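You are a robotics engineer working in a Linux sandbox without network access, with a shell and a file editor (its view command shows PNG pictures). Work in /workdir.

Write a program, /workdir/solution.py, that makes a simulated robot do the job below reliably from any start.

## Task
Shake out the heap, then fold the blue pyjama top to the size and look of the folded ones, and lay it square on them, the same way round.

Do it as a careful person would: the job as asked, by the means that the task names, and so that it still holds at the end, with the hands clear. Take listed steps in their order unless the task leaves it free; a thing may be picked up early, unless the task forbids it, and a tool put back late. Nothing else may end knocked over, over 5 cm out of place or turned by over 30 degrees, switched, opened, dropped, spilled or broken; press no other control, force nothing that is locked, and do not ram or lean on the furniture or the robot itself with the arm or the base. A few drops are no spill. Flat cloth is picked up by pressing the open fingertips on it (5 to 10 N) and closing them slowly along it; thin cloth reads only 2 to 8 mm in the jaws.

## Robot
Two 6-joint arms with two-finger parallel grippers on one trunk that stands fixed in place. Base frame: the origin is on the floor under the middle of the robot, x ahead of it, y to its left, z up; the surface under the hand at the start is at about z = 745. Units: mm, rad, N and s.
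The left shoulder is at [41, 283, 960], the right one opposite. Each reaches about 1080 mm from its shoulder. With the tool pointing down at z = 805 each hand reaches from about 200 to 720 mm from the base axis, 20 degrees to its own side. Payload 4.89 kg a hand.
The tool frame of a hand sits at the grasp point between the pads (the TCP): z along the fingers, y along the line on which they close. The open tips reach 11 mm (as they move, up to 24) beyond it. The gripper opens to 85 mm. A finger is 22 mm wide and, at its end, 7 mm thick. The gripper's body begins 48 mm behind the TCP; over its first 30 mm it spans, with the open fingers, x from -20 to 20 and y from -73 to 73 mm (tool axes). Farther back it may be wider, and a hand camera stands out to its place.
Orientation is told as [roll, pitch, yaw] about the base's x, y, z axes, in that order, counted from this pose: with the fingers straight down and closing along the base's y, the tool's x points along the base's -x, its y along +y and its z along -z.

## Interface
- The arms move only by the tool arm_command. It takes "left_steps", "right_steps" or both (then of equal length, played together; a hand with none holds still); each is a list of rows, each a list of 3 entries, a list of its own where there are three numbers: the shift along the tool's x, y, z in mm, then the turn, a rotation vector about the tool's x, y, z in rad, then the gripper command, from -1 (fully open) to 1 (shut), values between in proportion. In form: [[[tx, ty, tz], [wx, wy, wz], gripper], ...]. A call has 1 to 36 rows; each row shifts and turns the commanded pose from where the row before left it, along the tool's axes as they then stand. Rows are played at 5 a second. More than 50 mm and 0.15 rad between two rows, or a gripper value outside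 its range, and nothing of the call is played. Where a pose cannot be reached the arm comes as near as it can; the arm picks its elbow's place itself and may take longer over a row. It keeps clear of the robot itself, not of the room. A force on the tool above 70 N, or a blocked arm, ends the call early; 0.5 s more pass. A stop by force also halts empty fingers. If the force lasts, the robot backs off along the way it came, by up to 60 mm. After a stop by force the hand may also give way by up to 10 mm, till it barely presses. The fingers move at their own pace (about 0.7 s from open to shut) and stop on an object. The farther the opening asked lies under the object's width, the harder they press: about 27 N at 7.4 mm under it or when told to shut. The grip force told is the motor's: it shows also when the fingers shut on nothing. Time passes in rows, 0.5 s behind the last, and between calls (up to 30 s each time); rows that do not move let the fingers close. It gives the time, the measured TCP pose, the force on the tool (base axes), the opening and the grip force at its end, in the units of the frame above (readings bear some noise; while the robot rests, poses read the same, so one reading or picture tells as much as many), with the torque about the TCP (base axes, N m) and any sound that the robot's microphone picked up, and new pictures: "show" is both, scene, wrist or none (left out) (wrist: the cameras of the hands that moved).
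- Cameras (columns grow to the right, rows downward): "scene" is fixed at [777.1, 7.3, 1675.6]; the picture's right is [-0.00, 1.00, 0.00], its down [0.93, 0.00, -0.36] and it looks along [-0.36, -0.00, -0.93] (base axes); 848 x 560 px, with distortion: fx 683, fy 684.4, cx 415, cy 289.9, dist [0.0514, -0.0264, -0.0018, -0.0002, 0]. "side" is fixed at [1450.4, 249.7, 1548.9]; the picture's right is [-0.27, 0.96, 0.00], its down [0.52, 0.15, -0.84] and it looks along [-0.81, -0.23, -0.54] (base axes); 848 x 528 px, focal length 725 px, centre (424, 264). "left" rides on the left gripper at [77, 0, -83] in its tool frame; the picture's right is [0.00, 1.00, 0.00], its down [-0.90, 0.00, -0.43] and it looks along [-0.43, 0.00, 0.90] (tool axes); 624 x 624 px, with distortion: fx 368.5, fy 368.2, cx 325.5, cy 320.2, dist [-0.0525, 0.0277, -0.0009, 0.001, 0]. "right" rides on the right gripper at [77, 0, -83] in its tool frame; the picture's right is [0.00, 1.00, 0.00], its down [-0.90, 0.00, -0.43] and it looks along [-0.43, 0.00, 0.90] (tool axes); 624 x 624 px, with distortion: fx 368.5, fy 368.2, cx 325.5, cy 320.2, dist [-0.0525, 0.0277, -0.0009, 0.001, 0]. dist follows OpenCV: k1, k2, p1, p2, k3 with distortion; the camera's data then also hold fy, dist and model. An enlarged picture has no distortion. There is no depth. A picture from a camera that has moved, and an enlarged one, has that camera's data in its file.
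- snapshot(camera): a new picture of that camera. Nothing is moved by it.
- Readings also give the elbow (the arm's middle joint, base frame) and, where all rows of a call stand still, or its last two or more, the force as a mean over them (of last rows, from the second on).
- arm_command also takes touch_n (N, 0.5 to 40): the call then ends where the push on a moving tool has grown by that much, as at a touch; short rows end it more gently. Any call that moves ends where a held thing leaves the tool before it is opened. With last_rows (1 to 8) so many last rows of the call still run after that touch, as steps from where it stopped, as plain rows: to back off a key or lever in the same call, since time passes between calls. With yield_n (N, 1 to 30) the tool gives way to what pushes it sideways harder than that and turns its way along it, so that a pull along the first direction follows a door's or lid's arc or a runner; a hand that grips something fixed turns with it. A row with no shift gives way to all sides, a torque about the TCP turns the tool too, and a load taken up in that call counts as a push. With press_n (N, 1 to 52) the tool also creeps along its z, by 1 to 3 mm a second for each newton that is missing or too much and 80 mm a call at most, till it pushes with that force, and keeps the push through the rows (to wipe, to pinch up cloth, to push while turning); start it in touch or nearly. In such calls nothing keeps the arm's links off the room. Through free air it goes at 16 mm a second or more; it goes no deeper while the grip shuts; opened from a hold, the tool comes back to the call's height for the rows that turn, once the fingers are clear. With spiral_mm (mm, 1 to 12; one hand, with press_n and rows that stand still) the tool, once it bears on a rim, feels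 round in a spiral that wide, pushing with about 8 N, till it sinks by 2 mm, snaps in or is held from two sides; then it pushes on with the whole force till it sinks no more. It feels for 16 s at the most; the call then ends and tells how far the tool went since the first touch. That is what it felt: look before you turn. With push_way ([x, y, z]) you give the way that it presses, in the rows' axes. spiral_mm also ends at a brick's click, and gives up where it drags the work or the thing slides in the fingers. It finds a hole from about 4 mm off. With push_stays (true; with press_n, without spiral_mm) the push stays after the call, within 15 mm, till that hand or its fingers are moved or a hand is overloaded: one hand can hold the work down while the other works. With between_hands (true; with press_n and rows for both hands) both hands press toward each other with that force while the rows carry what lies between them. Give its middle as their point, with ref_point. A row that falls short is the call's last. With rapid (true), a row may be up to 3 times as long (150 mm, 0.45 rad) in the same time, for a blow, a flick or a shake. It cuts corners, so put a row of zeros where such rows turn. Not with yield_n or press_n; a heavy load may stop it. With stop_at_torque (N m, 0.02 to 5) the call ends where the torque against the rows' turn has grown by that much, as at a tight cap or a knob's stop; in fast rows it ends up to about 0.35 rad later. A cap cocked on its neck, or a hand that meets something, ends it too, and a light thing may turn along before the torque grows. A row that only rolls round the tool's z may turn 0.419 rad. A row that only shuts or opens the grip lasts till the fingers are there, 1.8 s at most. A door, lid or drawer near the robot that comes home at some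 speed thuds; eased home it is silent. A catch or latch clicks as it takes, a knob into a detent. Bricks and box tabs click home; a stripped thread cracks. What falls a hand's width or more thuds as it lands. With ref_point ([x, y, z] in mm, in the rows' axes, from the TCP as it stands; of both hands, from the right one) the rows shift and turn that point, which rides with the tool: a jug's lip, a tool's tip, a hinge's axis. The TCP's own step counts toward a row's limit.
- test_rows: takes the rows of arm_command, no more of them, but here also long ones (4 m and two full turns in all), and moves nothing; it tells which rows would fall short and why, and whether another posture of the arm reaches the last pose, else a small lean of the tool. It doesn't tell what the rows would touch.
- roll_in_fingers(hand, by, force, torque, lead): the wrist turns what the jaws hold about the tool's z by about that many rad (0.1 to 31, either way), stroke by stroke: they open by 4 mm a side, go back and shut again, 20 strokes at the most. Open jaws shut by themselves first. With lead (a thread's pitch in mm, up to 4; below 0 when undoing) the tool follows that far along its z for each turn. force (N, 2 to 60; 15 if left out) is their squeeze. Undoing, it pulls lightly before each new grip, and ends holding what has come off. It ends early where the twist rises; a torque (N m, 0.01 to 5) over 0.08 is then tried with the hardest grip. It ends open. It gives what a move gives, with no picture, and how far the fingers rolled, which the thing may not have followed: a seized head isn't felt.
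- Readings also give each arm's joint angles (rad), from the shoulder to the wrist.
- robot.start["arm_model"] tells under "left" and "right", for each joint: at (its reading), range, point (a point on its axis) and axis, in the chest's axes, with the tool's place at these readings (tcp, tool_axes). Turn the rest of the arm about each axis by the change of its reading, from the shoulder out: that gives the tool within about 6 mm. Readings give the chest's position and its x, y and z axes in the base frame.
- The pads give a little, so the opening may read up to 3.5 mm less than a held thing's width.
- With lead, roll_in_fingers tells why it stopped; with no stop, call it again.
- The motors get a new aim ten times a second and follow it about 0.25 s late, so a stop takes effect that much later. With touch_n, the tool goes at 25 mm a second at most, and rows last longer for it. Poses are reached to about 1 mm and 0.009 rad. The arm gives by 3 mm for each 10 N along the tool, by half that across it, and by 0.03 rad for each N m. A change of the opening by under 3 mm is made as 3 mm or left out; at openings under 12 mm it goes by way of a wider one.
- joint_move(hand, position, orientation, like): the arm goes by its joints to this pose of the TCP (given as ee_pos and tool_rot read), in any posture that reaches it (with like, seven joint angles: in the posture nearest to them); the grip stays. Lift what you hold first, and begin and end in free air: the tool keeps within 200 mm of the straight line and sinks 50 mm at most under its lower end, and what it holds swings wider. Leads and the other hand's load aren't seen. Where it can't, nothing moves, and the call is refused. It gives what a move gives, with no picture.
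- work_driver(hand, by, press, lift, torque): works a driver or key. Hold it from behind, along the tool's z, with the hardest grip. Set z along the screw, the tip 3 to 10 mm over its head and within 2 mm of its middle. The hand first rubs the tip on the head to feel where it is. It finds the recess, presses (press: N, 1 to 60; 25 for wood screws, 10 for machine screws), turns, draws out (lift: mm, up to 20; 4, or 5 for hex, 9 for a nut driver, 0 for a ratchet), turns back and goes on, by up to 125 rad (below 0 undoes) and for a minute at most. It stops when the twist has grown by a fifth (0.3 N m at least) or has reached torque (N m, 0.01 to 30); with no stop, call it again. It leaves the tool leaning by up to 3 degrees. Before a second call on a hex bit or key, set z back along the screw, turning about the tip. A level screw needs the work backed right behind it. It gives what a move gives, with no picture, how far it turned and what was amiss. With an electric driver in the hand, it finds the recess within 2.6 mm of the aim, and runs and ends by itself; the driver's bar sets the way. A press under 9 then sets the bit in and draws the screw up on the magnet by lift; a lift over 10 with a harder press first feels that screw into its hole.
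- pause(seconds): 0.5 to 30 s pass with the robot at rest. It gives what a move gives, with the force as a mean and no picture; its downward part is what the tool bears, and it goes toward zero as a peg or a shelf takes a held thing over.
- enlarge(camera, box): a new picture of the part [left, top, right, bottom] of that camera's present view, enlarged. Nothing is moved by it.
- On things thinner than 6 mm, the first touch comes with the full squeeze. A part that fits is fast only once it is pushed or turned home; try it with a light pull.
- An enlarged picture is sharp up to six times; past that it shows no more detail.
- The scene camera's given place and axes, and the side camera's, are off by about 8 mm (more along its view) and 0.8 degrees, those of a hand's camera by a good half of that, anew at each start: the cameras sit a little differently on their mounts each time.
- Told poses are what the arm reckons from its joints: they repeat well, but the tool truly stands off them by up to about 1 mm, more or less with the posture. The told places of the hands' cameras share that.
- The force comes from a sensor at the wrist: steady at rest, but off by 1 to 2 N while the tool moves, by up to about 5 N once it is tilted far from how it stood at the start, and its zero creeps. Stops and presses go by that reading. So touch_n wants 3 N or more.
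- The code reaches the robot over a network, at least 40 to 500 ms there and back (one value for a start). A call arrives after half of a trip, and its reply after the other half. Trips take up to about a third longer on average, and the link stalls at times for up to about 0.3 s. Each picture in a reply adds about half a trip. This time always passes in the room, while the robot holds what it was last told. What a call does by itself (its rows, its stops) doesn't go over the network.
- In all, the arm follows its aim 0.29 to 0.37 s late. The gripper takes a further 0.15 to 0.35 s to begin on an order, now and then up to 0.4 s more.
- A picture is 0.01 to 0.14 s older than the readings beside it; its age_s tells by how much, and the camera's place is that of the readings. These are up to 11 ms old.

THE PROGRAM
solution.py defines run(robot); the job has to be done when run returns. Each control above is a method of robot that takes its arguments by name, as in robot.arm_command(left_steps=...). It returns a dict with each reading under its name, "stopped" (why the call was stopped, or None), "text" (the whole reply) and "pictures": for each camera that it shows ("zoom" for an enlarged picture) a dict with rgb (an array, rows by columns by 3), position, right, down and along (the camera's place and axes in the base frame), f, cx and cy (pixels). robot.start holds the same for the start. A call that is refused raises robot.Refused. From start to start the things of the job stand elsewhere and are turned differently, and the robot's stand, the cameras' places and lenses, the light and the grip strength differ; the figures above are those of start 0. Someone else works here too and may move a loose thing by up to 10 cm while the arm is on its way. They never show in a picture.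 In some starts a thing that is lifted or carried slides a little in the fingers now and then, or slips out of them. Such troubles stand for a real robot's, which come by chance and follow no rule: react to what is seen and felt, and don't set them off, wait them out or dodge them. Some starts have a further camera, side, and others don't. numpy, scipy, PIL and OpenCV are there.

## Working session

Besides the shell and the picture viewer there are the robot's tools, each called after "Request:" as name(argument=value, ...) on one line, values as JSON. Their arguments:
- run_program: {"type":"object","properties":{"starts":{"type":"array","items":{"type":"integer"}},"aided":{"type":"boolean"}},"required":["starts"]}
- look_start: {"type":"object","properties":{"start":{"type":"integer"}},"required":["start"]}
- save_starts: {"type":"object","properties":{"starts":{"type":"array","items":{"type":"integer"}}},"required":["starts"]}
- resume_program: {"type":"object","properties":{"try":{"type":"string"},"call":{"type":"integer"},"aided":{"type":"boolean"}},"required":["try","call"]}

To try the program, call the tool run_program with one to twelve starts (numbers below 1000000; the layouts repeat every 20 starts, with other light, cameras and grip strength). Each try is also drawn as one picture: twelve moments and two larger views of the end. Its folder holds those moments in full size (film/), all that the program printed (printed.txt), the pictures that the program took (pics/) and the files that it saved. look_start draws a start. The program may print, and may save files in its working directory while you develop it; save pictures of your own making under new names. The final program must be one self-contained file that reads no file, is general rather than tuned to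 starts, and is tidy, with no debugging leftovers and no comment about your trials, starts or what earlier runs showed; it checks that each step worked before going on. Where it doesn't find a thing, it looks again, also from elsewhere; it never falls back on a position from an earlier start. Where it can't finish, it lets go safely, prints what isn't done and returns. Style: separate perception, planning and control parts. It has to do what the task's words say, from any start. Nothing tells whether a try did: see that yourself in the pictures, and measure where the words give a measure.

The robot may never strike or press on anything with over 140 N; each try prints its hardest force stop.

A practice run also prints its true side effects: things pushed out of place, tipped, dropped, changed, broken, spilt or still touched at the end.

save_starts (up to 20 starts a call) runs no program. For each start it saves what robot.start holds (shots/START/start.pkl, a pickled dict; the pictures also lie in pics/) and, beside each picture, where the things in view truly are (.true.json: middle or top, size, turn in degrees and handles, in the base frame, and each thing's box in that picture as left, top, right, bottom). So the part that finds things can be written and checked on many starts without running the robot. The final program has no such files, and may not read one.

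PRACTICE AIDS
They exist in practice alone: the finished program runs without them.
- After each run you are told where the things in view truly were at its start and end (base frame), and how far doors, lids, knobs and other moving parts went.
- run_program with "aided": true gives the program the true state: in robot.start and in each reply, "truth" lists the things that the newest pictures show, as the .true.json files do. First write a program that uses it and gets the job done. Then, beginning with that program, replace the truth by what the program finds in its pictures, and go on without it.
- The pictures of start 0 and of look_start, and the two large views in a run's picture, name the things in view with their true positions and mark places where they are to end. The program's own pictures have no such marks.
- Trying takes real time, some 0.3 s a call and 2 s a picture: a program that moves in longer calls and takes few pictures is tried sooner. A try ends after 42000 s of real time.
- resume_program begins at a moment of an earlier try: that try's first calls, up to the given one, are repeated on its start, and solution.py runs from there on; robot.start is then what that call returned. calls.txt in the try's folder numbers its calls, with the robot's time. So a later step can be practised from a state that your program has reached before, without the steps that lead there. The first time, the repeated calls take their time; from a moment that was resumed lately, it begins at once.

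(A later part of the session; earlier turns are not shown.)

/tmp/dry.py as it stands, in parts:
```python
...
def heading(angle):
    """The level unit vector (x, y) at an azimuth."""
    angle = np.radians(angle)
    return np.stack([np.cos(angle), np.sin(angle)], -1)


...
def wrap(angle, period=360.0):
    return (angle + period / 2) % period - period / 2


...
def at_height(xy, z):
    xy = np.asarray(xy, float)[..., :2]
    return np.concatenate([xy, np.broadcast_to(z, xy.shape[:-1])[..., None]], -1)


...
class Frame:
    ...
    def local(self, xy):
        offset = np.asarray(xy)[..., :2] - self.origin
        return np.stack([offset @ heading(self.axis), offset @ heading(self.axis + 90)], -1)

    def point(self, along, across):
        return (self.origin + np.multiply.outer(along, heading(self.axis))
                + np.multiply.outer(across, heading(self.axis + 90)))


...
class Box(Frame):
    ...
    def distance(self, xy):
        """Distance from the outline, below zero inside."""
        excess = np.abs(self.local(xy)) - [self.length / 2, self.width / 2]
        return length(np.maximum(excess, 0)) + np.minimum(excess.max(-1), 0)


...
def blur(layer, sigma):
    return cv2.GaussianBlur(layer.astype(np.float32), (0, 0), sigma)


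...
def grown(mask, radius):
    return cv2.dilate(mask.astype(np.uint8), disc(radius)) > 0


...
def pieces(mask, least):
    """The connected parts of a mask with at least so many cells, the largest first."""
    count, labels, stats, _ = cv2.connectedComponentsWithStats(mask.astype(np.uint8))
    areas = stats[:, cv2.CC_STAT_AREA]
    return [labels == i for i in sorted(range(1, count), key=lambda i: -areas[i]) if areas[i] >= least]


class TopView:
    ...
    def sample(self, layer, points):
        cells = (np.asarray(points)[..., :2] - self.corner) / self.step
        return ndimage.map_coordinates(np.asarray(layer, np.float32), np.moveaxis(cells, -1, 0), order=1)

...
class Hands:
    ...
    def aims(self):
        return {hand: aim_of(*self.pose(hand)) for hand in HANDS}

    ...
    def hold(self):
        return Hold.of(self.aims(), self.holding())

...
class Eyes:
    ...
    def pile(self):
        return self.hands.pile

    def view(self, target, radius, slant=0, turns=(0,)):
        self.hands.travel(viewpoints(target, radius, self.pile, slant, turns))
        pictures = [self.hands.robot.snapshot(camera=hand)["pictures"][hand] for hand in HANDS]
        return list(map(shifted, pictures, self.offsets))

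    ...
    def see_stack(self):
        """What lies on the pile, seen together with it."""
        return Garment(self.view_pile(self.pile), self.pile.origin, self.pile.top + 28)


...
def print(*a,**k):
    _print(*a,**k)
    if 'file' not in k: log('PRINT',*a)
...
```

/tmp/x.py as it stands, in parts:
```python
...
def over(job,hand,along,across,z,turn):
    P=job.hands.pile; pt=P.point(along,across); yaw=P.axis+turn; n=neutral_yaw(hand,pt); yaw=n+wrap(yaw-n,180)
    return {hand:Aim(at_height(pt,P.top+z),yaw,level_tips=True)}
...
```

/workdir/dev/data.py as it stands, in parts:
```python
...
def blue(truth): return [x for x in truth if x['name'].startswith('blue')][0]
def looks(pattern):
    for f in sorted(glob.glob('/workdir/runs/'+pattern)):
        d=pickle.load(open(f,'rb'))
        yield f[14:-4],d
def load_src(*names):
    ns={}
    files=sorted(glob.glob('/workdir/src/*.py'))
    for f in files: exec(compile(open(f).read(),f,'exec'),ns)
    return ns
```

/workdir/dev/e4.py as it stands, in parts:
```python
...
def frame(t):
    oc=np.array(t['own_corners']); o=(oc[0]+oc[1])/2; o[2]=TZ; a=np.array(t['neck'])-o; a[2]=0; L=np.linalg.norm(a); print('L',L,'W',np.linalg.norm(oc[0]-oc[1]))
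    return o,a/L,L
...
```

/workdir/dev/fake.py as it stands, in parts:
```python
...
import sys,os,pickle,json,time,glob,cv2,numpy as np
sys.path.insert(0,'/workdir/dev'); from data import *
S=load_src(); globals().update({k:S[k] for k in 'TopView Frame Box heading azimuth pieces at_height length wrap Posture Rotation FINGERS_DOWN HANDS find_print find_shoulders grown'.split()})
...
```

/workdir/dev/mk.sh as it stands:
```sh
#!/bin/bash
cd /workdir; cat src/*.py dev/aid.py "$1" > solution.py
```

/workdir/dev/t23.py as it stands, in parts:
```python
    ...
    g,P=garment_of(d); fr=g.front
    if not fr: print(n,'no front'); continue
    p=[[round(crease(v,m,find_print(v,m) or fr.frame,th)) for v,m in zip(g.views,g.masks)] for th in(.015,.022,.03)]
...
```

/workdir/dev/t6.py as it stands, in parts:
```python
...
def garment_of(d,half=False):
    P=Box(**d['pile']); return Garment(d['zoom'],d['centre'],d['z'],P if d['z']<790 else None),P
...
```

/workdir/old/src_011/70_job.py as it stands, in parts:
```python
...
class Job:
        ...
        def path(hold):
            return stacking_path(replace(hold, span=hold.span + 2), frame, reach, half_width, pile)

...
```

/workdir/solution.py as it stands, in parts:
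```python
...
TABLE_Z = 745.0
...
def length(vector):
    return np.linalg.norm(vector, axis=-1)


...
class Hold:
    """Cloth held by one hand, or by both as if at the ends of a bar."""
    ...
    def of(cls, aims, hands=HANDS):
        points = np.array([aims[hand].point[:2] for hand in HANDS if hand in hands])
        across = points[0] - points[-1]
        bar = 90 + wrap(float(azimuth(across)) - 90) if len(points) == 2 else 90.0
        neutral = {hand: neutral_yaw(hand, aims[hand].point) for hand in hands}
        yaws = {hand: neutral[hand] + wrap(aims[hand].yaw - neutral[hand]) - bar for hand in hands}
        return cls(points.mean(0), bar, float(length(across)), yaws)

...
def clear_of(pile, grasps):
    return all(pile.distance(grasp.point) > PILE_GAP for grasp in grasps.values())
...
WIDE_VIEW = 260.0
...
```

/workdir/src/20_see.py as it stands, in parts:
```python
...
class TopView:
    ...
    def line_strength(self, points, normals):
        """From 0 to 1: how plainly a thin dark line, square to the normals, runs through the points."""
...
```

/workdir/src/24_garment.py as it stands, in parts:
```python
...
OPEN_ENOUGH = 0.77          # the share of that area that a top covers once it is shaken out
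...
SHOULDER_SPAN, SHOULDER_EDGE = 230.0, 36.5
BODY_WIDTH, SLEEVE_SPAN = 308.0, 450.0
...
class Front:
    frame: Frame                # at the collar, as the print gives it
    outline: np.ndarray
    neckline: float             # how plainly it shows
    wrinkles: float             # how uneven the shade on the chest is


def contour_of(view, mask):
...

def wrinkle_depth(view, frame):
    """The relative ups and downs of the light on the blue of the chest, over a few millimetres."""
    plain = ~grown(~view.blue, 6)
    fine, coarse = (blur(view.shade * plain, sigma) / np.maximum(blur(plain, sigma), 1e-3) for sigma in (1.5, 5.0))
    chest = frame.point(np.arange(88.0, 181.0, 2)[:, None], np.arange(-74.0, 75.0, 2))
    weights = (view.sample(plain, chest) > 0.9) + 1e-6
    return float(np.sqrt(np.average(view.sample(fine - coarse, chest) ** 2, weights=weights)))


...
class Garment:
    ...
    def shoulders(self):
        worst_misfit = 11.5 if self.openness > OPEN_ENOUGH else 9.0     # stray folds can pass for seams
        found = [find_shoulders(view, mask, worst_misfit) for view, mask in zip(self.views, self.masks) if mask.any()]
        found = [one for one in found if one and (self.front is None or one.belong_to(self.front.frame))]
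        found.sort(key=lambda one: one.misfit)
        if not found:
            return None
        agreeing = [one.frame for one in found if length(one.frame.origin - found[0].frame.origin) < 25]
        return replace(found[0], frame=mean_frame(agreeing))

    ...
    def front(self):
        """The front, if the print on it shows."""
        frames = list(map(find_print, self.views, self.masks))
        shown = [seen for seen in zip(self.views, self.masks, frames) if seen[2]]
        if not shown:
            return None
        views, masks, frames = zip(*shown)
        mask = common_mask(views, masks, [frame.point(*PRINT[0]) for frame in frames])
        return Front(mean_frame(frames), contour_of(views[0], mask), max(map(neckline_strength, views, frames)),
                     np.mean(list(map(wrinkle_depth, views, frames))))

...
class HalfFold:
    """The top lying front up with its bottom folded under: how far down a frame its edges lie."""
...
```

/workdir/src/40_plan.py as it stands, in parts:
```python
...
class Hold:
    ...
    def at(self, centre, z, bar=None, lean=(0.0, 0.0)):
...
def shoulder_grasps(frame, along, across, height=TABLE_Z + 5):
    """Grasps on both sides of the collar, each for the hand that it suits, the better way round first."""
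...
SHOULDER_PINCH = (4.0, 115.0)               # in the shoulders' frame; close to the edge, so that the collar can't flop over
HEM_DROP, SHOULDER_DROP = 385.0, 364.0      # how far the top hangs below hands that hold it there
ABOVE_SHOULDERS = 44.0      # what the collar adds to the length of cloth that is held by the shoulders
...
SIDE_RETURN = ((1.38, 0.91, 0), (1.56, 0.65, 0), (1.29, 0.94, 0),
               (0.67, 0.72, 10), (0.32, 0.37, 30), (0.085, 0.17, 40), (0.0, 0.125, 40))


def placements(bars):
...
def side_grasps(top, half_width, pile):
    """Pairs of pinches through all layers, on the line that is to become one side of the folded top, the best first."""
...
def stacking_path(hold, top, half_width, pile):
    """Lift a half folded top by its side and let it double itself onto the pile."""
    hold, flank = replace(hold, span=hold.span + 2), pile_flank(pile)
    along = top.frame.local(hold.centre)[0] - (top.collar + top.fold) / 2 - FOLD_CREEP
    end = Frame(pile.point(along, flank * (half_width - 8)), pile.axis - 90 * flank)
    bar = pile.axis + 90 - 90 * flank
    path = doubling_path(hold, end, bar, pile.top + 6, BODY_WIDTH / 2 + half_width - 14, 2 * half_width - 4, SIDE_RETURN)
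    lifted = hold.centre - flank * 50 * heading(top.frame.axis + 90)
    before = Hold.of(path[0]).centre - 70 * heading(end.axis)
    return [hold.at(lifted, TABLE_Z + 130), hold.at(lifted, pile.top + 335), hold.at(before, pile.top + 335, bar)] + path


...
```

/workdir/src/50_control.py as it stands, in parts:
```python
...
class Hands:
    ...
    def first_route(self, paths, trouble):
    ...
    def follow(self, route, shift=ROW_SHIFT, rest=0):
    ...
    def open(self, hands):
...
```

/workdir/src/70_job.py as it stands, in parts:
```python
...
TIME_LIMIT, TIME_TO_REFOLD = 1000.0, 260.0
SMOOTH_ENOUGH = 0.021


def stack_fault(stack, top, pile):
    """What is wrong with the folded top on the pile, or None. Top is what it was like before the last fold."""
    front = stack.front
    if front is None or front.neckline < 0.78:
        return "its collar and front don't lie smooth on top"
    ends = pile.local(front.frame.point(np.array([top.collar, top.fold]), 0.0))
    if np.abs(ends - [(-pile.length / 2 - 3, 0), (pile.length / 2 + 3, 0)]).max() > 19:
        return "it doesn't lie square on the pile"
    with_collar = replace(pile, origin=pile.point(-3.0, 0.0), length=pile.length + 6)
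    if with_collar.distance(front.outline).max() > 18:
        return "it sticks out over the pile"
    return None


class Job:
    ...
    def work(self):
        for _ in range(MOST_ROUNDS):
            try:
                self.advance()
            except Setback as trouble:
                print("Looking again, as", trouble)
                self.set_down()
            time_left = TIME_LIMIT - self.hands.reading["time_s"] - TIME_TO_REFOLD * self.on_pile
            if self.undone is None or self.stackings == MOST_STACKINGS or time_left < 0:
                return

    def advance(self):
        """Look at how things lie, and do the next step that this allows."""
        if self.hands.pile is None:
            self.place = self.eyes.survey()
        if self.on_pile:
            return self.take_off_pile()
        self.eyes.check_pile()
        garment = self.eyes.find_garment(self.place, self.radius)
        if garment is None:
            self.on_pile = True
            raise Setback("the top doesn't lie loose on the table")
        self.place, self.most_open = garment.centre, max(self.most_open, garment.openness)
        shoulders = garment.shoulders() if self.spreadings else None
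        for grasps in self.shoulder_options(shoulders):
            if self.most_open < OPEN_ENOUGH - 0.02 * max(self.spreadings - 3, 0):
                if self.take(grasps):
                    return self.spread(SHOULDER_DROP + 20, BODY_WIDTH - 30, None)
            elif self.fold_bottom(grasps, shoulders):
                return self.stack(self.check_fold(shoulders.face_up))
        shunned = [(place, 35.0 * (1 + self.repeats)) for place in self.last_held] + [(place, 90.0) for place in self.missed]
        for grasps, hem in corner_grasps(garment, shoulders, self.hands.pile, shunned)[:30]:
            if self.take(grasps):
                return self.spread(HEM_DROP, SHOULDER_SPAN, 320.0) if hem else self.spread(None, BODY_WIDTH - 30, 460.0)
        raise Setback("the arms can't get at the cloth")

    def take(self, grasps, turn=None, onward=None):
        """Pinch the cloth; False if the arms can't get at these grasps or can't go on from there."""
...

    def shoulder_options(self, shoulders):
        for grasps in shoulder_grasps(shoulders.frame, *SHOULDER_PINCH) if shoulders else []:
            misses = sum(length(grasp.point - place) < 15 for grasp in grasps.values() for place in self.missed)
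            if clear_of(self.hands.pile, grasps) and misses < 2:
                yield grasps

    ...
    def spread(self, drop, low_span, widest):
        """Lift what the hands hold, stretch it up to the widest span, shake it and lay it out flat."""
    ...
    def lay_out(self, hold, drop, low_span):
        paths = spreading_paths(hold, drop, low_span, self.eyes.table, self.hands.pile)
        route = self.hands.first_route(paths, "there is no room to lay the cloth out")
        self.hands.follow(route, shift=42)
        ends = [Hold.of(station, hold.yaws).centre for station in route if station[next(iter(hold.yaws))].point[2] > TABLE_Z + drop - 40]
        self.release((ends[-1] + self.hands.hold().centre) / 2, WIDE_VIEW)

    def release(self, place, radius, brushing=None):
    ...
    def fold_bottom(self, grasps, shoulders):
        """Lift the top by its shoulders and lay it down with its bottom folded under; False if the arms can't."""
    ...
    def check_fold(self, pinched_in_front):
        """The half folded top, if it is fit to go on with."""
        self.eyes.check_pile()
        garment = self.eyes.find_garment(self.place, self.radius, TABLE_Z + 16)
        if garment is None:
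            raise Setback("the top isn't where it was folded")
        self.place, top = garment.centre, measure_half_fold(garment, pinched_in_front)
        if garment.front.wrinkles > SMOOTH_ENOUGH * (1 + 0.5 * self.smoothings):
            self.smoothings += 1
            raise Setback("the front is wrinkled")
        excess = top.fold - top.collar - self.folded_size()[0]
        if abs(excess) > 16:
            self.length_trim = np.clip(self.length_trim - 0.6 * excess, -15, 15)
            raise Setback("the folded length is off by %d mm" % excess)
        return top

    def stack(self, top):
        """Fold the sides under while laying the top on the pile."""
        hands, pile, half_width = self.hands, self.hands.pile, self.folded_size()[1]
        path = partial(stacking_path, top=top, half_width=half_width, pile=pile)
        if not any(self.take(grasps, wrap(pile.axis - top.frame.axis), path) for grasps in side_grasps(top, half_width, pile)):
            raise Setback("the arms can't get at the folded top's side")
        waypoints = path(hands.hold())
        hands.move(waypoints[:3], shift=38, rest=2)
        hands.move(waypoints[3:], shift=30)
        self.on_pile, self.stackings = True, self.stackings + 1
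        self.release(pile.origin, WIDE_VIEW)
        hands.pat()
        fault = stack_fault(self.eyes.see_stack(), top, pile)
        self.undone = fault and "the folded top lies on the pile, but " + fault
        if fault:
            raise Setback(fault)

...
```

```bash
cd /workdir; cp -r src old/src_026; cat dev/sub.py; cat > /tmp/p.py <<'EOF'
import sys; sys.path.insert(0,'/workdir/dev')
def sub(f,a,b):
    p='/workdir/src/'+f; s=open(p).read(); assert s.count(a)==1,(f,a,s.count(a)); open(p,'w').write(s.replace(a,b))
# 1 drift
sub('40_plan.py','''               (0.67, 0.72, 10), (0.32, 0.37, 30), (0.085, 0.17, 40), (0.0, 0.125, 40))
''','''               (0.67, 0.72, 10), (0.32, 0.37, 30), (0.085, 0.17, 40), (0.0, 0.125, 40))
SIDE_DRIFT = (11.0, 11.0, 7.0, 3.0)         # the side lands nearer to the collar, as its thick lower corner hangs outward
''')
sub('40_plan.py','''    lifted = hold.centre - flank * 50''','''    for aims, drift in zip(path, SIDE_DRIFT):
        for aim in aims.values():
            aim.point = aim.point - at_height(drift * heading(pile.axis), 0.0)
    lifted = hold.centre - flank * 50''')
# 2
sub('70_job.py','if abs(excess) > 16:','if not -16 <= excess <= 12:')
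# 3
sub('24_garment.py','worst_misfit = 11.5 if','worst_misfit = 13.0 if')
# 4
sub('40_plan.py','''HEM_DROP, SHOULDER_DROP =''','''COLLAR_PINCH = (-8.0, 70.0)
HEM_DROP, SHOULDER_DROP =''')
sub('70_job.py','''        for grasps in self.shoulder_options(shoulders):
            if self.most_open < OPEN_ENOUGH - 0.02 * max(self.spreadings - 3, 0):
                if self.take(grasps):
                    return self.spread(SHOULDER_DROP + 20, BODY_WIDTH - 30, None)
            elif self.fold_bottom(grasps, shoulders):
                return self.stack(self.check_fold(shoulders.face_up))
''','''        if shoulders and self.most_open >= OPEN_ENOUGH - 0.02 * max(self.spreadings - 3, 0):
            if any(self.fold_bottom(grasps, shoulders) for grasps in self.shoulder_options(shoulders, SHOULDER_PINCH)):
                return self.stack(self.check_fold(shoulders.face_up))
        if shoulders and not self.repeats:
            if any(map(self.take, self.shoulder_options(shoulders, SHOULDER_PINCH, COLLAR_PINCH))):
                return self.spread(SHOULDER_DROP + 20, BODY_WIDTH - 30, None)
''')
sub('70_job.py','''    def shoulder_options(self, shoulders):
        for grasps in shoulder_grasps(shoulders.frame, *SHOULDER_PINCH) if shoulders else []:
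''','''    def shoulder_options(self, shoulders, *pinches):
        for grasps in (grasps for pinch in pinches for grasps in shoulder_grasps(shoulders.frame, *pinch)):
''')
# 5
sub('24_garment.py','''    wrinkles: float             # how uneven the shade on the chest is
''','''    wrinkles: float             # how uneven the shade on the chest is
    pleats: float               # the length of the sharp creases below the collar
''')
sub('24_garment.py','''def wrinkle_depth(view, frame):
    """The relative ups and downs of the light on the blue of the chest, over a few millimetres."""
    plain = ~grown(~view.blue, 6)
    fine, coarse = (blur(view.shade * plain, sigma) / np.maximum(blur(plain, sigma), 1e-3) for sigma in (1.5, 5.0))
    chest = frame.point(np.arange(88.0, 181.0, 2)[:, None], np.arange(-74.0, 75.0, 2))
    weights = (view.sample(plain, chest) > 0.9) + 1e-6
    return float(np.sqrt(np.average(view.sample(fine - coarse, chest) ** 2, weights=weights)))
''','''def relief(view, plain, *sigmas):
    """How much darker plain cloth is on a fine scale than on a coarse one."""
    fine, coarse = (blur(view.shade * plain, sigma) / np.maximum(blur(plain, sigma), 1e-3) for sigma in sigmas)
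    return coarse - fine


def wrinkle_depth(view, frame):
    """The relative ups and downs of the light on the blue of the chest, over a few millimetres."""
    plain = ~grown(~view.blue, 6)
    chest = frame.point(np.arange(88.0, 181.0, 2)[:, None], np.arange(-74.0, 75.0, 2))
    weights = (view.sample(plain, chest) > 0.9) + 1e-6
    return float(np.sqrt(np.average(view.sample(relief(view, plain, 1.5, 5.0), chest) ** 2, weights=weights)))


def pleat_length(view, mask, frame):
    """The summed length of the thin dark lines on the front, below the collar."""
    plain = ~grown(~(view.blue & mask), 5)
    along, across = np.moveaxis(frame.local(view.grid), -1, 0)
    inside = plain & ~grown(~mask, 12) & (along > 85) & (np.abs(across) < 85)
    lines = pieces(inside & (relief(view, plain, 1.2, 3.0) > 0.022), 12)
    lengths = [max(cv2.minAreaRect(view.grid[line].astype(np.float32))[1]) for line in lines]
    return sum(one for one in lengths if one > 15)
''')
sub('24_garment.py','''np.mean(list(map(wrinkle_depth, views, frames))))''','''np.mean(list(map(wrinkle_depth, views, frames))), min(map(pleat_length, views, masks, frames)))''')
sub('70_job.py','''SMOOTH_ENOUGH = 0.021
''','''SMOOTH_ENOUGH = 0.021
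LONGEST_PLEATS, MOST_OVERHANG = 90.0, 14.5
''')
sub('70_job.py','''def stack_fault(stack, top, pile):
    """What is wrong with the folded top on the pile, or None. Top is what it was like before the last fold."""
    front = stack.front
    if front is None or front.neckline < 0.78:
''','''def stack_fault(stack, top, pile, leeway):
    """What is wrong with the folded top on the pile, or None. Top is what it was like before the last fold."""
    front = stack.front
    if front is None or front.neckline < 0.78 or front.pleats > leeway * LONGEST_PLEATS:
''')
sub('70_job.py','''.max() > 18:''','''.max() > leeway * MOST_OVERHANG:''')
sub('70_job.py','''stack_fault(self.eyes.see_stack(), top, pile)''','''stack_fault(self.eyes.see_stack(), top, pile, 1.0 if self.stackings == 1 else 1.25)''')
EOF
python3 /tmp/p.py && cat dev/t7.py dev/dry.py dev/fake.py; cat dev/t20.py
```

```text
def sub(path,*pairs):
    s=open(path).read()
    for a,b in pairs:
        assert s.count(a)==1,(path,a,s.count(a)); s=s.replace(a,b)
    open(path,'w').write(s)
def between(path,a,b,new):
    s=open(path).read(); i=s.index(a); j=s.index(b,i) if b else len(s); open(path,'w').write(s[:i]+new+s[j:])
"half / stack sheets, drawn in the garment's or the pile's frame"
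import sys; sys.path.insert(0,'dev')
from t6 import *
def turned(v,f,a0,a1,w,s):
    g=f.point(np.arange(a0,a1,1/s)[:,None],np.arange(-w,w,1/s)); c,r,_=project(v.picture,at_height(g,v.z))
    return np.ascontiguousarray(cv2.remap(np.asarray(v.picture['rgb']),c.astype('f4'),r.astype('f4'),cv2.INTER_CUBIC)[:,:,::-1]),(lambda p:tuple(((f.local(np.asarray(p,float))-[a0,-w])*s)[::-1].round().astype(int).tolist()))
if __name__=='__main__':
  ims=[]; both=len(sys.argv)>3
  for n,d in looks(sys.argv[1]):
    g,P=garment_of(d); t=blue(d['truth']); fr=g.front and (g.front.frame,g.front.outline); stack='stack' in n; T=pile_for(n)
    for v in g.views[0 if both else 1:]:
        if stack: f=T; im,px=turned(v,f,-160,160,160,1.5); cv2.polylines(im,[np.array([px(c) for c in T.corners()])],True,(0,0,255),1)
        else:
            f=fr[0] if fr else Frame(g.centre-[130,0],0.); im,px=turned(v,f,-90,390,240,1.); cv2.line(im,px(f.point(0,-115)),px(f.point(0,115)),(255,0,255),1); cv2.line(im,px(f.point(223,-150)),px(f.point(223,150)),(255,0,255),1)
        for i,c in enumerate(t['own_corners']+[t['neck']]): cv2.putText(im,'HHSSN'[i],tuple(np.add(px(c),(-5,5)).tolist()),0,.45,(0,255,255),1)
        if stack:
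            cv2.polylines(im,[np.array([px(c) for c in t['corners']])],True,(0,200,0),1)
        cv2.putText(im,n[9:],(3,20),0,.6,(0,0,0),2); ims.append(im)
    print(n,'corners',f.local(np.array(t['corners'])).round().astype(int).tolist(),'neck',f.local(np.array(t['neck'])).round(),'top',t['top_z'],'c',f.local(np.array(t['centre'])).round(),t['lies_open'],*([('print',T.local(fr[0].origin).round(),round(fr[0].axis-T.axis,1),'out',P.distance(fr[1]).max().round(),'pile',T.local(P.origin).round(),round(P.axis-T.axis,1))] if stack and fr else []))
  sheet(ims,int(sys.argv[2]))
def _cf(s,f):
    s.eyes.check_pile(); g=s.eyes.find_garment(s.place,s.radius,TABLE_Z+16); top=measure_half_fold(g,f); return replace(top,fold=top.collar+(205,237)[startno()//40%2])
Job.check_fold=_cf
def stack_fault(*a): return None
MOST_ROUNDS=5
"kinematic stand-in for the robot that draws flat textures: catches program and planning errors"
import sys,os,pickle,json,time,glob,cv2,numpy as np
sys.path.insert(0,'/workdir/dev'); from data import *
S=load_src(); globals().update({k:S[k] for k in 'TopView Frame Box heading azimuth pieces at_height length wrap Posture Rotation FINGERS_DOWN HANDS find_print find_shoulders grown'.split()})
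def cut(pic,c,z,frame_of,r=330):
    v=TopView(pic,c,r,z); m=min(pieces(S['opened'](v.cloth(),3),6000),key=lambda p:length(v.middle(p)-c)); f=frame_of(v,m)
    g=f.point(np.arange(-450,450.)[:,None],np.arange(-450,450.)); rgb=v.redraw(np.asarray(pic['rgb'],'f4')); w=np.median(rgb[v.seen&~grown(m,20)&grown(m,40)],0)
    return np.dstack([v.sample(rgb[...,i]/w[i]*200,g) for i in range(3)]+[v.sample(m,g)]).astype('f4')
def textures():
    if os.path.exists('/tmp/tex.pkl'): return pickle.load(open('/tmp/tex.pkl','rb'))
    T={}; L=lambda n:pickle.load(open('/workdir/runs/009_start%s.pkl'%n,'rb'))
    d=L('10/a_sleeves'); t=blue(d['truth']); oc=np.array(t['own_corners'])[:,:2]; c=np.array(t['centre'][:2])
    T['sleeves']=cut(d['zoom']['right'],c,751,lambda v,m:Frame(oc[:2].mean(0),azimuth(oc[0]-oc[1])-90))
    d=L('2/b_hem'); T['flat']=cut(d['zoom']['right'],np.array(blue(d['truth'])['centre'][:2]),751,lambda v,m:find_shoulders(v,m,9).frame)
    x=T['flat'][:,::-1].copy(); y=grown(x[...,0]>x[...,2]-5,3)&~grown(x[...,3]<.5,8); x[y,:3]=np.median(x[x[...,3]>.9],0)[:3]; T['back']=x
    d=L('10/d_half'); T['half']=cut(d['zoom']['right'],np.array(blue(d['truth'])['centre'][:2]),759,find_print)
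    d=L('10/h_end'); T['packet']=cut(d['zoom']['right'],np.array(blue(d['truth'])['centre'][:2]),800,find_print)
    s=pickle.load(open('/workdir/runs/003_start10/s1.pkl','rb')); s['truth']=json.load(open('/workdir/shots/10/pics/000_scene.true.json'))['things']; x=max([t for t in s['truth'] if 'yaw' in t],key=lambda t:t['centre'][2]); c=np.array(x['centre'][:2])
    T['pile']=cut(s['pictures']['right'],c,786,lambda v,m:Frame(c,x['yaw']-90),170); c=np.array(blue(s['truth'])['centre'][:2])
    T['heap']=cut(s['pictures']['right'],c,770,lambda v,m:Frame(c,0.),150)
    pickle.dump(T,open('/tmp/tex.pkl','wb')); return T
TEX=textures()
class Fake:
    class Refused(Exception): pass
    def __init__(s,k):
        s.start=pickle.load(open(f'/workdir/shots/{k%20}/start.pkl','rb')); tr=json.load(open(f'/workdir/shots/{k%20}/pics/000_scene.true.json'))['things']
        x=max([t for t in tr if 'yaw' in t],key=lambda t:t['centre'][2]); s.pile=Box(np.array(x['centre'][:2]),x['yaw']-90,229,189,786.)
        s.cloth=('heap',Frame(np.array(blue(tr)['centre'][:2]),0.),770); s.st=dict(s.start); s.n=0; s.track=[]; s.good=1 if k//20%2==0 else -1; s.cpu=0; s.k=k
    def arm_command(s,left_steps=None,right_steps=None,rapid=False,**k):
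        s.st=dict(s.st); s.n+=1; was=s.st['left_grip_width']; P={}; s.st['stopped']=None
        if left_steps and right_steps: assert len(left_steps)==len(right_steps)
        for h,rows in(('left',left_steps),('right',right_steps)):
            if not rows: continue
            assert 1<=len(rows)<=36; json.dumps(rows)
            p=np.array(s.st[h+'_ee_pos']); R=Rotation.from_euler('xyz',s.st[h+'_tool_rot']).as_matrix()@FINGERS_DOWN; P[h]=[]
            if k.get('touch_n')==3 and left_steps and right_steps:
                span=length(np.array(s.sp)); rows=rows[:max(1,int(((380 if s.cloth[0]=='heap' else 285)-span)/10))]
            for t,w,gr in rows:
                f=3 if rapid else 1
                assert np.linalg.norm(t)<=50*f and np.linalg.norm(w)<=.15*f and -1<=gr<=1,(t,w,gr)
                p=p+R@t; R=R@Rotation.from_rotvec(w).as_matrix(); P[h].append(p+22*R[:,2])
                if Posture(h,p,R).stretch>814: print('   !! reach',h,p.round())
                if s.pile.distance(P[h][-1])<0 and P[h][-1][2]<786:
                    if 'touch_n' in k: break
                    print('   !! pile hit',h,p.round())
            if 'press_n' in k: p[2]=772 if s.pile.distance(p)>0 else 815
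            s.st[h+'_ee_pos']=p.round(1).tolist(); s.st[h+'_tool_rot']=Rotation.from_matrix(R@FINGERS_DOWN).as_euler('xyz').tolist()
            s.st[h+'_grip_width']=max(3.,(1-gr)*42.5); s.st[h+'_finger_force']=30; s.st[h+'_ft_force']=[0,0,7. if 'press_n' in k else 0]
        s.sp=np.array(s.st['left_ee_pos'])-s.st['right_ee_pos']
        if len(P)==2 and was<4: s.track+=list(zip(P['left'],P['right']))
        if was<4 and s.st['left_grip_width']>20 and len(s.track)>12:
            L,R=s.track[-1]; c=((L+R)/2)[:2]; bar=azimuth(L-R); kind=s.cloth[0]
            def side(z): m=[((a+b)/2)[:2] for a,b in s.track if a[2]>z][-1]; return 1 if (m-c)@heading(bar+90)>0 else -1
            back=bar+90*side(745+(150 if kind!='half' else 170))
            if kind in('heap','packet'): s.cloth=('sleeves',Frame(c+290*heading(back),back+180),751)
            elif kind=='sleeves': s.cloth=('flat' if (abs(wrap(bar-(back+180)-90))<90)==(s.good>0) else 'back',Frame(c+348*heading(back),back+180),751)
            elif kind in('flat','back'):
                if (abs(wrap(bar-back-90))<90)!=(s.good>0): print('   !! face down',)
                s.cloth=('half',Frame(c-55*heading(back),back),759)
            else: s.cloth=('packet',Frame(c-148*heading(back+90)+84*heading(back),back+90),800)
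            s.track=[]; print('   ',s.cloth[0],s.cloth[1].origin.round(),round(wrap(s.cloth[1].axis)),'bar',round(bar),end=';')
        s.st['time_s']=round(s.st['time_s']+.2*len(left_steps or right_steps)+.75,1)
        return s.st
    def render(s,h,box=None):
        t0=time.process_time()
        p=np.array(s.st[h+'_ee_pos']); R=Rotation.from_euler('xyz',s.st[h+'_tool_rot']).as_matrix()@FINGERS_DOWN
        c=dict(position=(p+R@[77,0,-83]).tolist(),right=R[:,1].tolist(),down=(R@[-.903,0,-.43]).tolist(),along=(R@[-.43,0,.903]).tolist(),f=368.,cx=325.,cy=320.)
        if box: z=624/(box[2]-box[0]); assert min(box)>=0 and max(box)<=624 and all(type(b) is int for b in box); c.update(f=368*z,cx=(325-box[0])*z,cy=(320-box[1])*z)
        v,u=np.indices((624,624)); d=np.array(c['along'])+((u-c['cx'])/c['f'])[...,None]*c['right']+((v-c['cy'])/c['f'])[...,None]*c['down']
        hit=lambda z:(np.array(c['position'])+d*((z-c['position'][2])/np.minimum(d[...,2:],-1e-3)))[...,:2]
        q=hit(745); im=np.where((Box(np.array([1000.,-130]),45.,800,1150).distance(q)<0)[...,None],200.,np.array([120.,100,80]))
        for name,f,z in sorted([s.cloth,('pile',s.pile,786)],key=lambda x:x[2]):
            l=(f.local(hit(z))/(1.065 if name=='pile' else [.965,1] if name=='half' and s.good<0 else .96 if name=='packet' else 1)+450).astype('f4'); t=cv2.remap(TEX[name],l[...,1],l[...,0],cv2.INTER_LINEAR); im=im*(1-t[...,3:])+t[...,:3]*t[...,3:]
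        s.cpu+=time.process_time()-t0
        c['position']=(np.array(c['position'])-np.array([4,-6] if h=='left' else [-3,-5])@np.array([c['right'],c['down']])).tolist()
        return dict(c,rgb=im.clip(0,255).astype('u1'))
    def snapshot(s,camera): return dict(s.st,pictures={camera:s.render(camera if camera in HANDS else 'left')})
    def enlarge(s,camera,box): return {'pictures':{'zoom':s.render(camera,box)}}
if __name__=='__main__':
    cv2.setNumThreads(1)
    for k in map(int,sys.argv[2:]):
        os.makedirs(f'/tmp/f_start{k}',exist_ok=True); os.chdir(f'/tmp/f_start{k}'); os.system('rm -f log.txt *.pkl'); t=time.process_time()
        g={'__name__':'__main__'}; exec(compile(open(sys.argv[1]).read(),sys.argv[1],'exec'),g)
        r=Fake(k); g['run'](r); print('== end',k,r.st['time_s'],r.n,'cpu',round(time.process_time()-t-r.cpu,1),flush=True)
"readings during the stacking against the lower end's shape"
import sys,re; sys.path.insert(0,'dev')
from t7 import *
for pat in sys.argv[1:]:
  for n,d in looks(pat+'*/*stack.pkl'):
    run,name=n.split('/'); L=open(f'runs/{run}/log.txt').read(); L=L[:L.index(name)]
    i=L.rindex('STEP stack'); half=L[L.rindex('HALF'):].split('\n')[0]; S=L[i:].split('\n')
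    W=[re.findall(r' w([\d.]+)',l) for l in S if l.startswith('   t')]; W=[w for w in W if len(w)==2 and float(w[0])<15]
    take=eval([l for l in S if l.startswith('TAKE')][0][5:].replace('np.float64','')); span=length(np.subtract(take['left'][0],take['right'][0]))
    g,P=garment_of(d); fr=g.front
    if not fr: continue
    a,c=fr.frame.local(fr.outline).T; ends=[a[(abs(c-x)<6)].max() if (abs(c-x)<6).any() else 0 for x in(-70,-45,0,45,70)]
    print(run[:3],run[9:],half[5:].replace('collar','c').replace('slope','s'),'span %.0f'%span,'w',W[0],W[-1],'end-fold',(np.array(ends)-float(half.split()[2])).round().astype(int),'lean',take['left'][3],take['right'][3],flush=True)
```

```bash
cd /workdir; cat > dev/t25.py <<'EOF'
import sys,re; sys.path.insert(0,'dev')
from t7 import *
for pat in sys.argv[1:]:
  for n,d in looks(pat+'*/*stack.pkl'):
    g,P=garment_of(d); fr=g.front
    if not fr: print(n,'no front'); continue
    wc=replace(P,origin=P.point(-3.,0.),length=P.length+6)
    print(n,'neck %.2f pleats %.0f over %.1f wr %.3f'%(fr.neckline,fr.pleats,wc.distance(fr.outline).max(),fr.wrinkles))
EOF
python3 dev/t25.py 023 022 2>&1 | tail -40; bash dev/mk.sh dev/dry.py; timeout 500 python3 dev/fake.py /workdir/solution.py 0 25 13 2>&1 | tail -20
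```

```text
023_start260/07_stack neck 1.00 pleats 0 over 12.5 wr 0.009
023_start262/10_stack neck 1.00 pleats 96 over 5.1 wr 0.014
023_start263/10_stack neck 1.00 pleats 0 over 5.5 wr 0.008
023_start264/07_stack neck 1.00 pleats 0 over 5.2 wr 0.008
023_start265/09_stack neck 1.00 pleats 0 over 4.8 wr 0.008
023_start266/07_stack neck 1.00 pleats 47 over 15.3 wr 0.009
023_start267/07_stack neck 1.00 pleats 0 over 9.9 wr 0.008
023_start268/07_stack neck 0.96 pleats 86 over 8.4 wr 0.017
023_start269/09_stack neck 0.80 pleats 0 over 10.3 wr 0.011
023_start270/07_stack neck 0.95 pleats 0 over 8.9 wr 0.008
023_start271/09_stack neck 1.00 pleats 48 over 8.2 wr 0.012
022_start233/01_stack neck 1.00 pleats 0 over 13.9 wr 0.010
022_start233/02_stack neck 1.00 pleats 0 over 13.5 wr 0.010
    sleeves [769. 116.] -5 bar 85;    flat [ 716. -211.] 15 bar 105;    half [ 661. -339.] 45 bar 135;    packet [428. -69.] 42 bar 42;The top lies folded on the pile.
== end 0 146.2 60 cpu 6.5
    sleeves [755. 325.] -45 bar 45;    back [726. 334.] -45 bar 45;    half [859. 181.] 135 bar 45;    packet [ 517. -150.] 47 bar 47;The top lies folded on the pile.
== end 25 150.8 59 cpu 6.6
    sleeves [728. 207.] -15 bar 75;    flat [696. 210.] -15 bar 75;    half [ 761. -119.] 45 bar 135;    packet [ 467. -218.] 52 bar 52;The top lies folded on the pile.
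== end 13 149.4 60 cpu 6.7
```

```bash
cd /workdir; cat > /tmp/p.py <<'EOF'
import sys; sys.path.insert(0,'/workdir/dev')
from sub import *
sub('/workdir/src/70_job.py',
('''        for grasps in (grasps for pinch in pinches for grasps in shoulder_grasps(shoulders.frame, *pinch)):
            misses = sum(length(grasp.point - place) < 15 for grasp in grasps.values() for place in self.missed)
            if clear_of(self.hands.pile, grasps) and misses < 2:
                yield grasps
''','''        for pinch in pinches:
            for grasps in shoulder_grasps(shoulders.frame, *pinch):
                misses = sum(length(grasp.point - place) < 15 for grasp in grasps.values() for place in self.missed)
                if clear_of(self.hands.pile, grasps) and misses < 2:
                    yield grasps
'''),
('''            except Setback as trouble:
                print("Looking again, as", trouble)
''','''            except (Setback, ValueError) as trouble:    # a spoilt picture may leave nothing to measure
                print("Looking again, as", trouble)
'''),
('''        ends = [Hold.of(station, hold.yaws).centre for station in route if station[next(iter(hold.yaws))].point[2] > TABLE_Z + drop - 40]
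        self.release((ends[-1] + self.hands.hold().centre) / 2, WIDE_VIEW)
''','''        hand = next(iter(hold.yaws))
        touchdown = [station for station in route if station[hand].point[2] > TABLE_Z + drop - 40][-1]
        self.release((Hold.of(touchdown, hold.yaws).centre + self.hands.hold().centre) / 2, WIDE_VIEW)
'''))
EOF
python3 /tmp/p.py; cat src/*.py > solution.py; awk 'length>122{print FILENAME": "FNR": "length": "$0}' src/*.py; head -12 runs/023_start260/calls.txt; ls runs/023_start260 runs/023_start260/film; cat dev/t4.py | head -30
```

```text
src/20_see.py: 73: 123:         self.light = self.seen & ~self.blue & (self.shade > np.median(self.shade[self.blue]) if self.blue.any() else False)
src/24_garment.py: 164: 131:         collar = view.line_strength(frame.point(np.arange(20.0, 42.0)[:, None] - SHOULDER_EDGE, np.arange(-24, 25, 6.0)), downward)
src/24_garment.py: 252: 123:     top = HalfFold(front.frame, min(along[np.abs(across) < 65].min(), lowest_collar), 2 * fold - front_length, fold, slope)
src/40_plan.py: 158: 124: SHOULDER_PINCH = (4.0, 115.0)               # in the shoulders' frame; close to the edge, so that the collar can't flop over
src/40_plan.py: 247: 123:     return [hold.at(end.point(ahead, 0.0), surface + rise, bar, lean * heading(end.axis)) for ahead, rise, lean in profile]
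src/50_control.py: 98: 125:         self.follow(self.first_route((way + path for way in detours for path in paths), "no clear way for the arms"), rest=1)
src/70_job.py: 68: 125:         shunned = [(place, 35.0 * (1 + self.repeats)) for place in self.last_held] + [(place, 90.0) for place in self.missed]
src/70_job.py: 162: 126:                 self.release(top.frame.point(0.4 * top.fold, 0.0), 210.0, None if shoulders.face_up else top.frame.axis + 180)
src/70_job.py: 186: 127:         if not any(self.take(grasps, wrap(pile.axis - top.frame.axis), path) for grasps in side_grasps(top, half_width, pile)):
1 2.4 s arm_command
2 2.6 s snapshot
3 2.8 s snapshot
4 4.8 s arm_command
5 5.0 s snapshot
6 5.2 s snapshot
7 9.1 s arm_command
8 9.2 s snapshot
9 9.4 s snapshot
10 12.9 s arm_command
11 13.1 s snapshot
12 13.3 s snapshot
runs/023_start260:
01_survey.pkl
02_pile.pkl
03_look.pkl
04_look.pkl
05_look.pkl
06_half.pkl
07_stack.pkl
calls.txt
film
film.png
log.txt
pics
printed.txt
solution.py

runs/023_start260/film:
00_0s.png
01_13s.png
02_34s.png
03_45s.png
04_56s.png
05_75s.png
06_87s.png
07_108s.png
08_123s.png
09_138s.png
10_167s.png
11_184s.png
import sys,cv2,numpy as np,json,time
sys.path.insert(0,'dev'); from data import *
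globals().update(load_src())
def pile_for(n):
    k=int(n.split('start')[1].split('/')[0])%20
    tr=json.load(open(f'/workdir/shots/{k}/pics/000_scene.true.json'))['things']; x=max([t for t in tr if 'yaw' in t],key=lambda t:t['centre'][2])
    return Box(np.array(x['centre'][:2]),x['yaw']-90,229,189,786.)
def draw(g,title,sh=None,size=470):
    v=g.views[1]; im=np.ascontiguousarray(v.redraw(np.asarray(v.picture['rgb']))[:,:,::-1]); px=lambda p:tuple(((np.asarray(p)[:2]-v.corner)/v.step)[::-1].astype(int).tolist())
    for p,s in zip(g.contour,g.stitched): cv2.circle(im,px(p),2 if s else 0,(0,255,0) if s else (255,255,255),-1)
    for c in g.corners: cv2.circle(im,px(c.point),5,(0,0,255),-1); cv2.line(im,px(c.point),px(c.point+30*heading(c.outward)),(0,0,255),2); cv2.putText(im,'%.2f'%c.sharpness,px(c.point+45*heading(c.outward)),0,.6,(0,0,255),2)
    if sh:
        cv2.line(im,px(sh.frame.point(0,-115)),px(sh.frame.point(0,115)),(255,0,255),2); cv2.line(im,px(sh.frame.origin),px(sh.frame.point(200,0)),(255,0,255),2); title+=' up%d %.1f'%(sh.face_up,sh.misfit)
    cv2.putText(im,title,(3,22),0,.8,(0,0,0),4); cv2.putText(im,title,(3,22),0,.8,(0,255,255),2); return cv2.resize(im,(size,size),interpolation=cv2.INTER_AREA)
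def sheet(ims,cols=4):
    while len(ims)%cols: ims.append(ims[0]*0)
    cv2.imwrite('/tmp/m.png',np.vstack([np.hstack(ims[i:i+cols]) for i in range(0,len(ims),cols)]))
if __name__=='__main__':
  ims=[]
  for pat in sys.argv[1:]:
    for n,d in looks(pat):
        t=blue(d['truth']); pics=d.get('zoom') or d['pictures']; t0=time.time()
        g=Garment([pics[h] for h in HANDS],np.array(t['centre'][:2]),pile_for(n)); t1=time.time(); sh=g.shoulders(); t2=time.time()
        per=[find_shoulders(v,m) for v,m in zip(g.views,g.masks)]
        print(n,round(g.openness,2),t['lies_open'],[p and round(p.misfit,1) for p in per],sh and sh.frame.local(np.array(t['neck'])).round(),round(t1-t0,2),round(t2-t1,2))
        ims.append(draw(g,n[4:],sh,376))
  sheet(ims,5)
```

```bash
cd /workdir; cat > /tmp/p.py <<'EOF'
import sys; sys.path.insert(0,'/workdir/dev')
from sub import *
D='/workdir/src/'
sub(D+'20_see.py',('''        self.light = self.seen & ~self.blue & (self.shade > np.median(self.shade[self.blue]) if self.blue.any() else False)
''','''        cloth_shade = np.median(self.shade[self.blue]) if self.blue.any() else np.inf
        self.light = self.seen & ~self.blue & (self.shade > cloth_shade)
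'''))
sub(D+'24_garment.py',('''        collar = view.line_strength(frame.point(np.arange(20.0, 42.0)[:, None] - SHOULDER_EDGE, np.arange(-24, 25, 6.0)), downward)
        collar = ndimage.maximum_filter1d(collar, 5, axis=0).mean(1).max()
''','''        neck = frame.point(np.arange(20.0, 42.0)[:, None] - SHOULDER_EDGE, np.arange(-24, 25, 6.0))
        collar = ndimage.maximum_filter1d(view.line_strength(neck, downward), 5, axis=0).mean(1).max()
'''),
('''    top = HalfFold(front.frame, min(along[np.abs(across) < 65].min(), lowest_collar), 2 * fold - front_length, fold, slope)
''','''    collar = min(along[np.abs(across) < 65].min(), lowest_collar)
    top = HalfFold(front.frame, collar, 2 * fold - front_length, fold, slope)
'''))
sub(D+'40_plan.py',('''SHOULDER_PINCH = (4.0, 115.0)               # in the shoulders' frame; close to the edge, so that the collar can't flop over
COLLAR_PINCH = (-8.0, 70.0)
''','''# Pinches in the shoulders' frame, close to the edge, so that the collar can't flop over.
SHOULDER_PINCH, COLLAR_PINCH = (4.0, 115.0), (-8.0, 70.0)
'''),
('''    return [hold.at(end.point(ahead, 0.0), surface + rise, bar, lean * heading(end.axis)) for ahead, rise, lean in profile]
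''','''    return [hold.at(end.point(ahead, 0.0), surface + rise, bar, lean * heading(end.axis))
            for ahead, rise, lean in profile]
'''))
sub(D+'50_control.py',('''        self.follow(self.first_route((way + path for way in detours for path in paths), "no clear way for the arms"), rest=1)
''','''        route = self.first_route((way + path for way in detours for path in paths), "no clear way for the arms")
        self.follow(route, rest=1)
'''))
sub(D+'70_job.py',('''        shunned = [(place, 35.0 * (1 + self.repeats)) for place in self.last_held] + [(place, 90.0) for place in self.missed]
''','''        shunned = [(place, 35.0 * (1 + self.repeats)) for place in self.last_held]
        shunned += [(place, 90.0) for place in self.missed]
'''),
('''                self.release(top.frame.point(0.4 * top.fold, 0.0), 210.0, None if shoulders.face_up else top.frame.axis + 180)
''','''                brushing = None if shoulders.face_up else top.frame.axis + 180
                self.release(top.frame.point(0.4 * top.fold, 0.0), 210.0, brushing)
'''),
('''        if not any(self.take(grasps, wrap(pile.axis - top.frame.axis), path) for grasps in side_grasps(top, half_width, pile)):
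''','''        turn = wrap(pile.axis - top.frame.axis)
        if not any(self.take(grasps, turn, path) for grasps in side_grasps(top, half_width, pile)):
'''))
EOF
python3 /tmp/p.py; bash dev/mk.sh dev/dry.py; timeout 550 python3 dev/fake.py /workdir/solution.py 2 27 18 39 2>&1 | tail -20; cat src/*.py > solution.py; python3 -c "
import ast;src=open('solution.py').read();ast.parse(src);print(len(src.splitlines()))"; tail -8 solution.py
```

```text
    sleeves [769.  36.] -5 bar 85;    flat [ 716. -210.] 15 bar 105;    half [ 748. -285.] 55 bar 145;    packet [480. -98.] 55 bar 55;The top lies folded on the pile.
== end 2 144.2 60 cpu 7.5
    sleeves [ 768. -207.] 15 bar 105;    back [ 726. -314.] 45 bar 135;   !! reach left [877.  27. 895.]
    half [952. -19.] 160 bar 70;    packet [511. -84.] 59 bar 59;The top lies folded on the pile.
== end 27 151.4 60 cpu 7.3
    sleeves [757. 323.] -45 bar 45;    flat [726. 334.] -45 bar 45;    half [748.  21.] 20 bar 110;    packet [ 532. -145.] 54 bar 54;The top lies folded on the pile.
== end 18 150.5 60 cpu 7.9
    sleeves [749. 207.] -15 bar 75;    back [696. 190.] -15 bar 75;    half [839. 121.] 135 bar 45;    packet [ 469. -209.] 68 bar 68;The top lies folded on the pile.
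== end 39 147.2 59 cpu 8.7
1656
        except Setback as trouble:
            print("The hands aren't clear, as", trouble)


def run(robot):
    job = Job(robot)
    job.work()
    print("Not done: %s." % job.undone if job.undone else "The top lies folded on the pile.")
```

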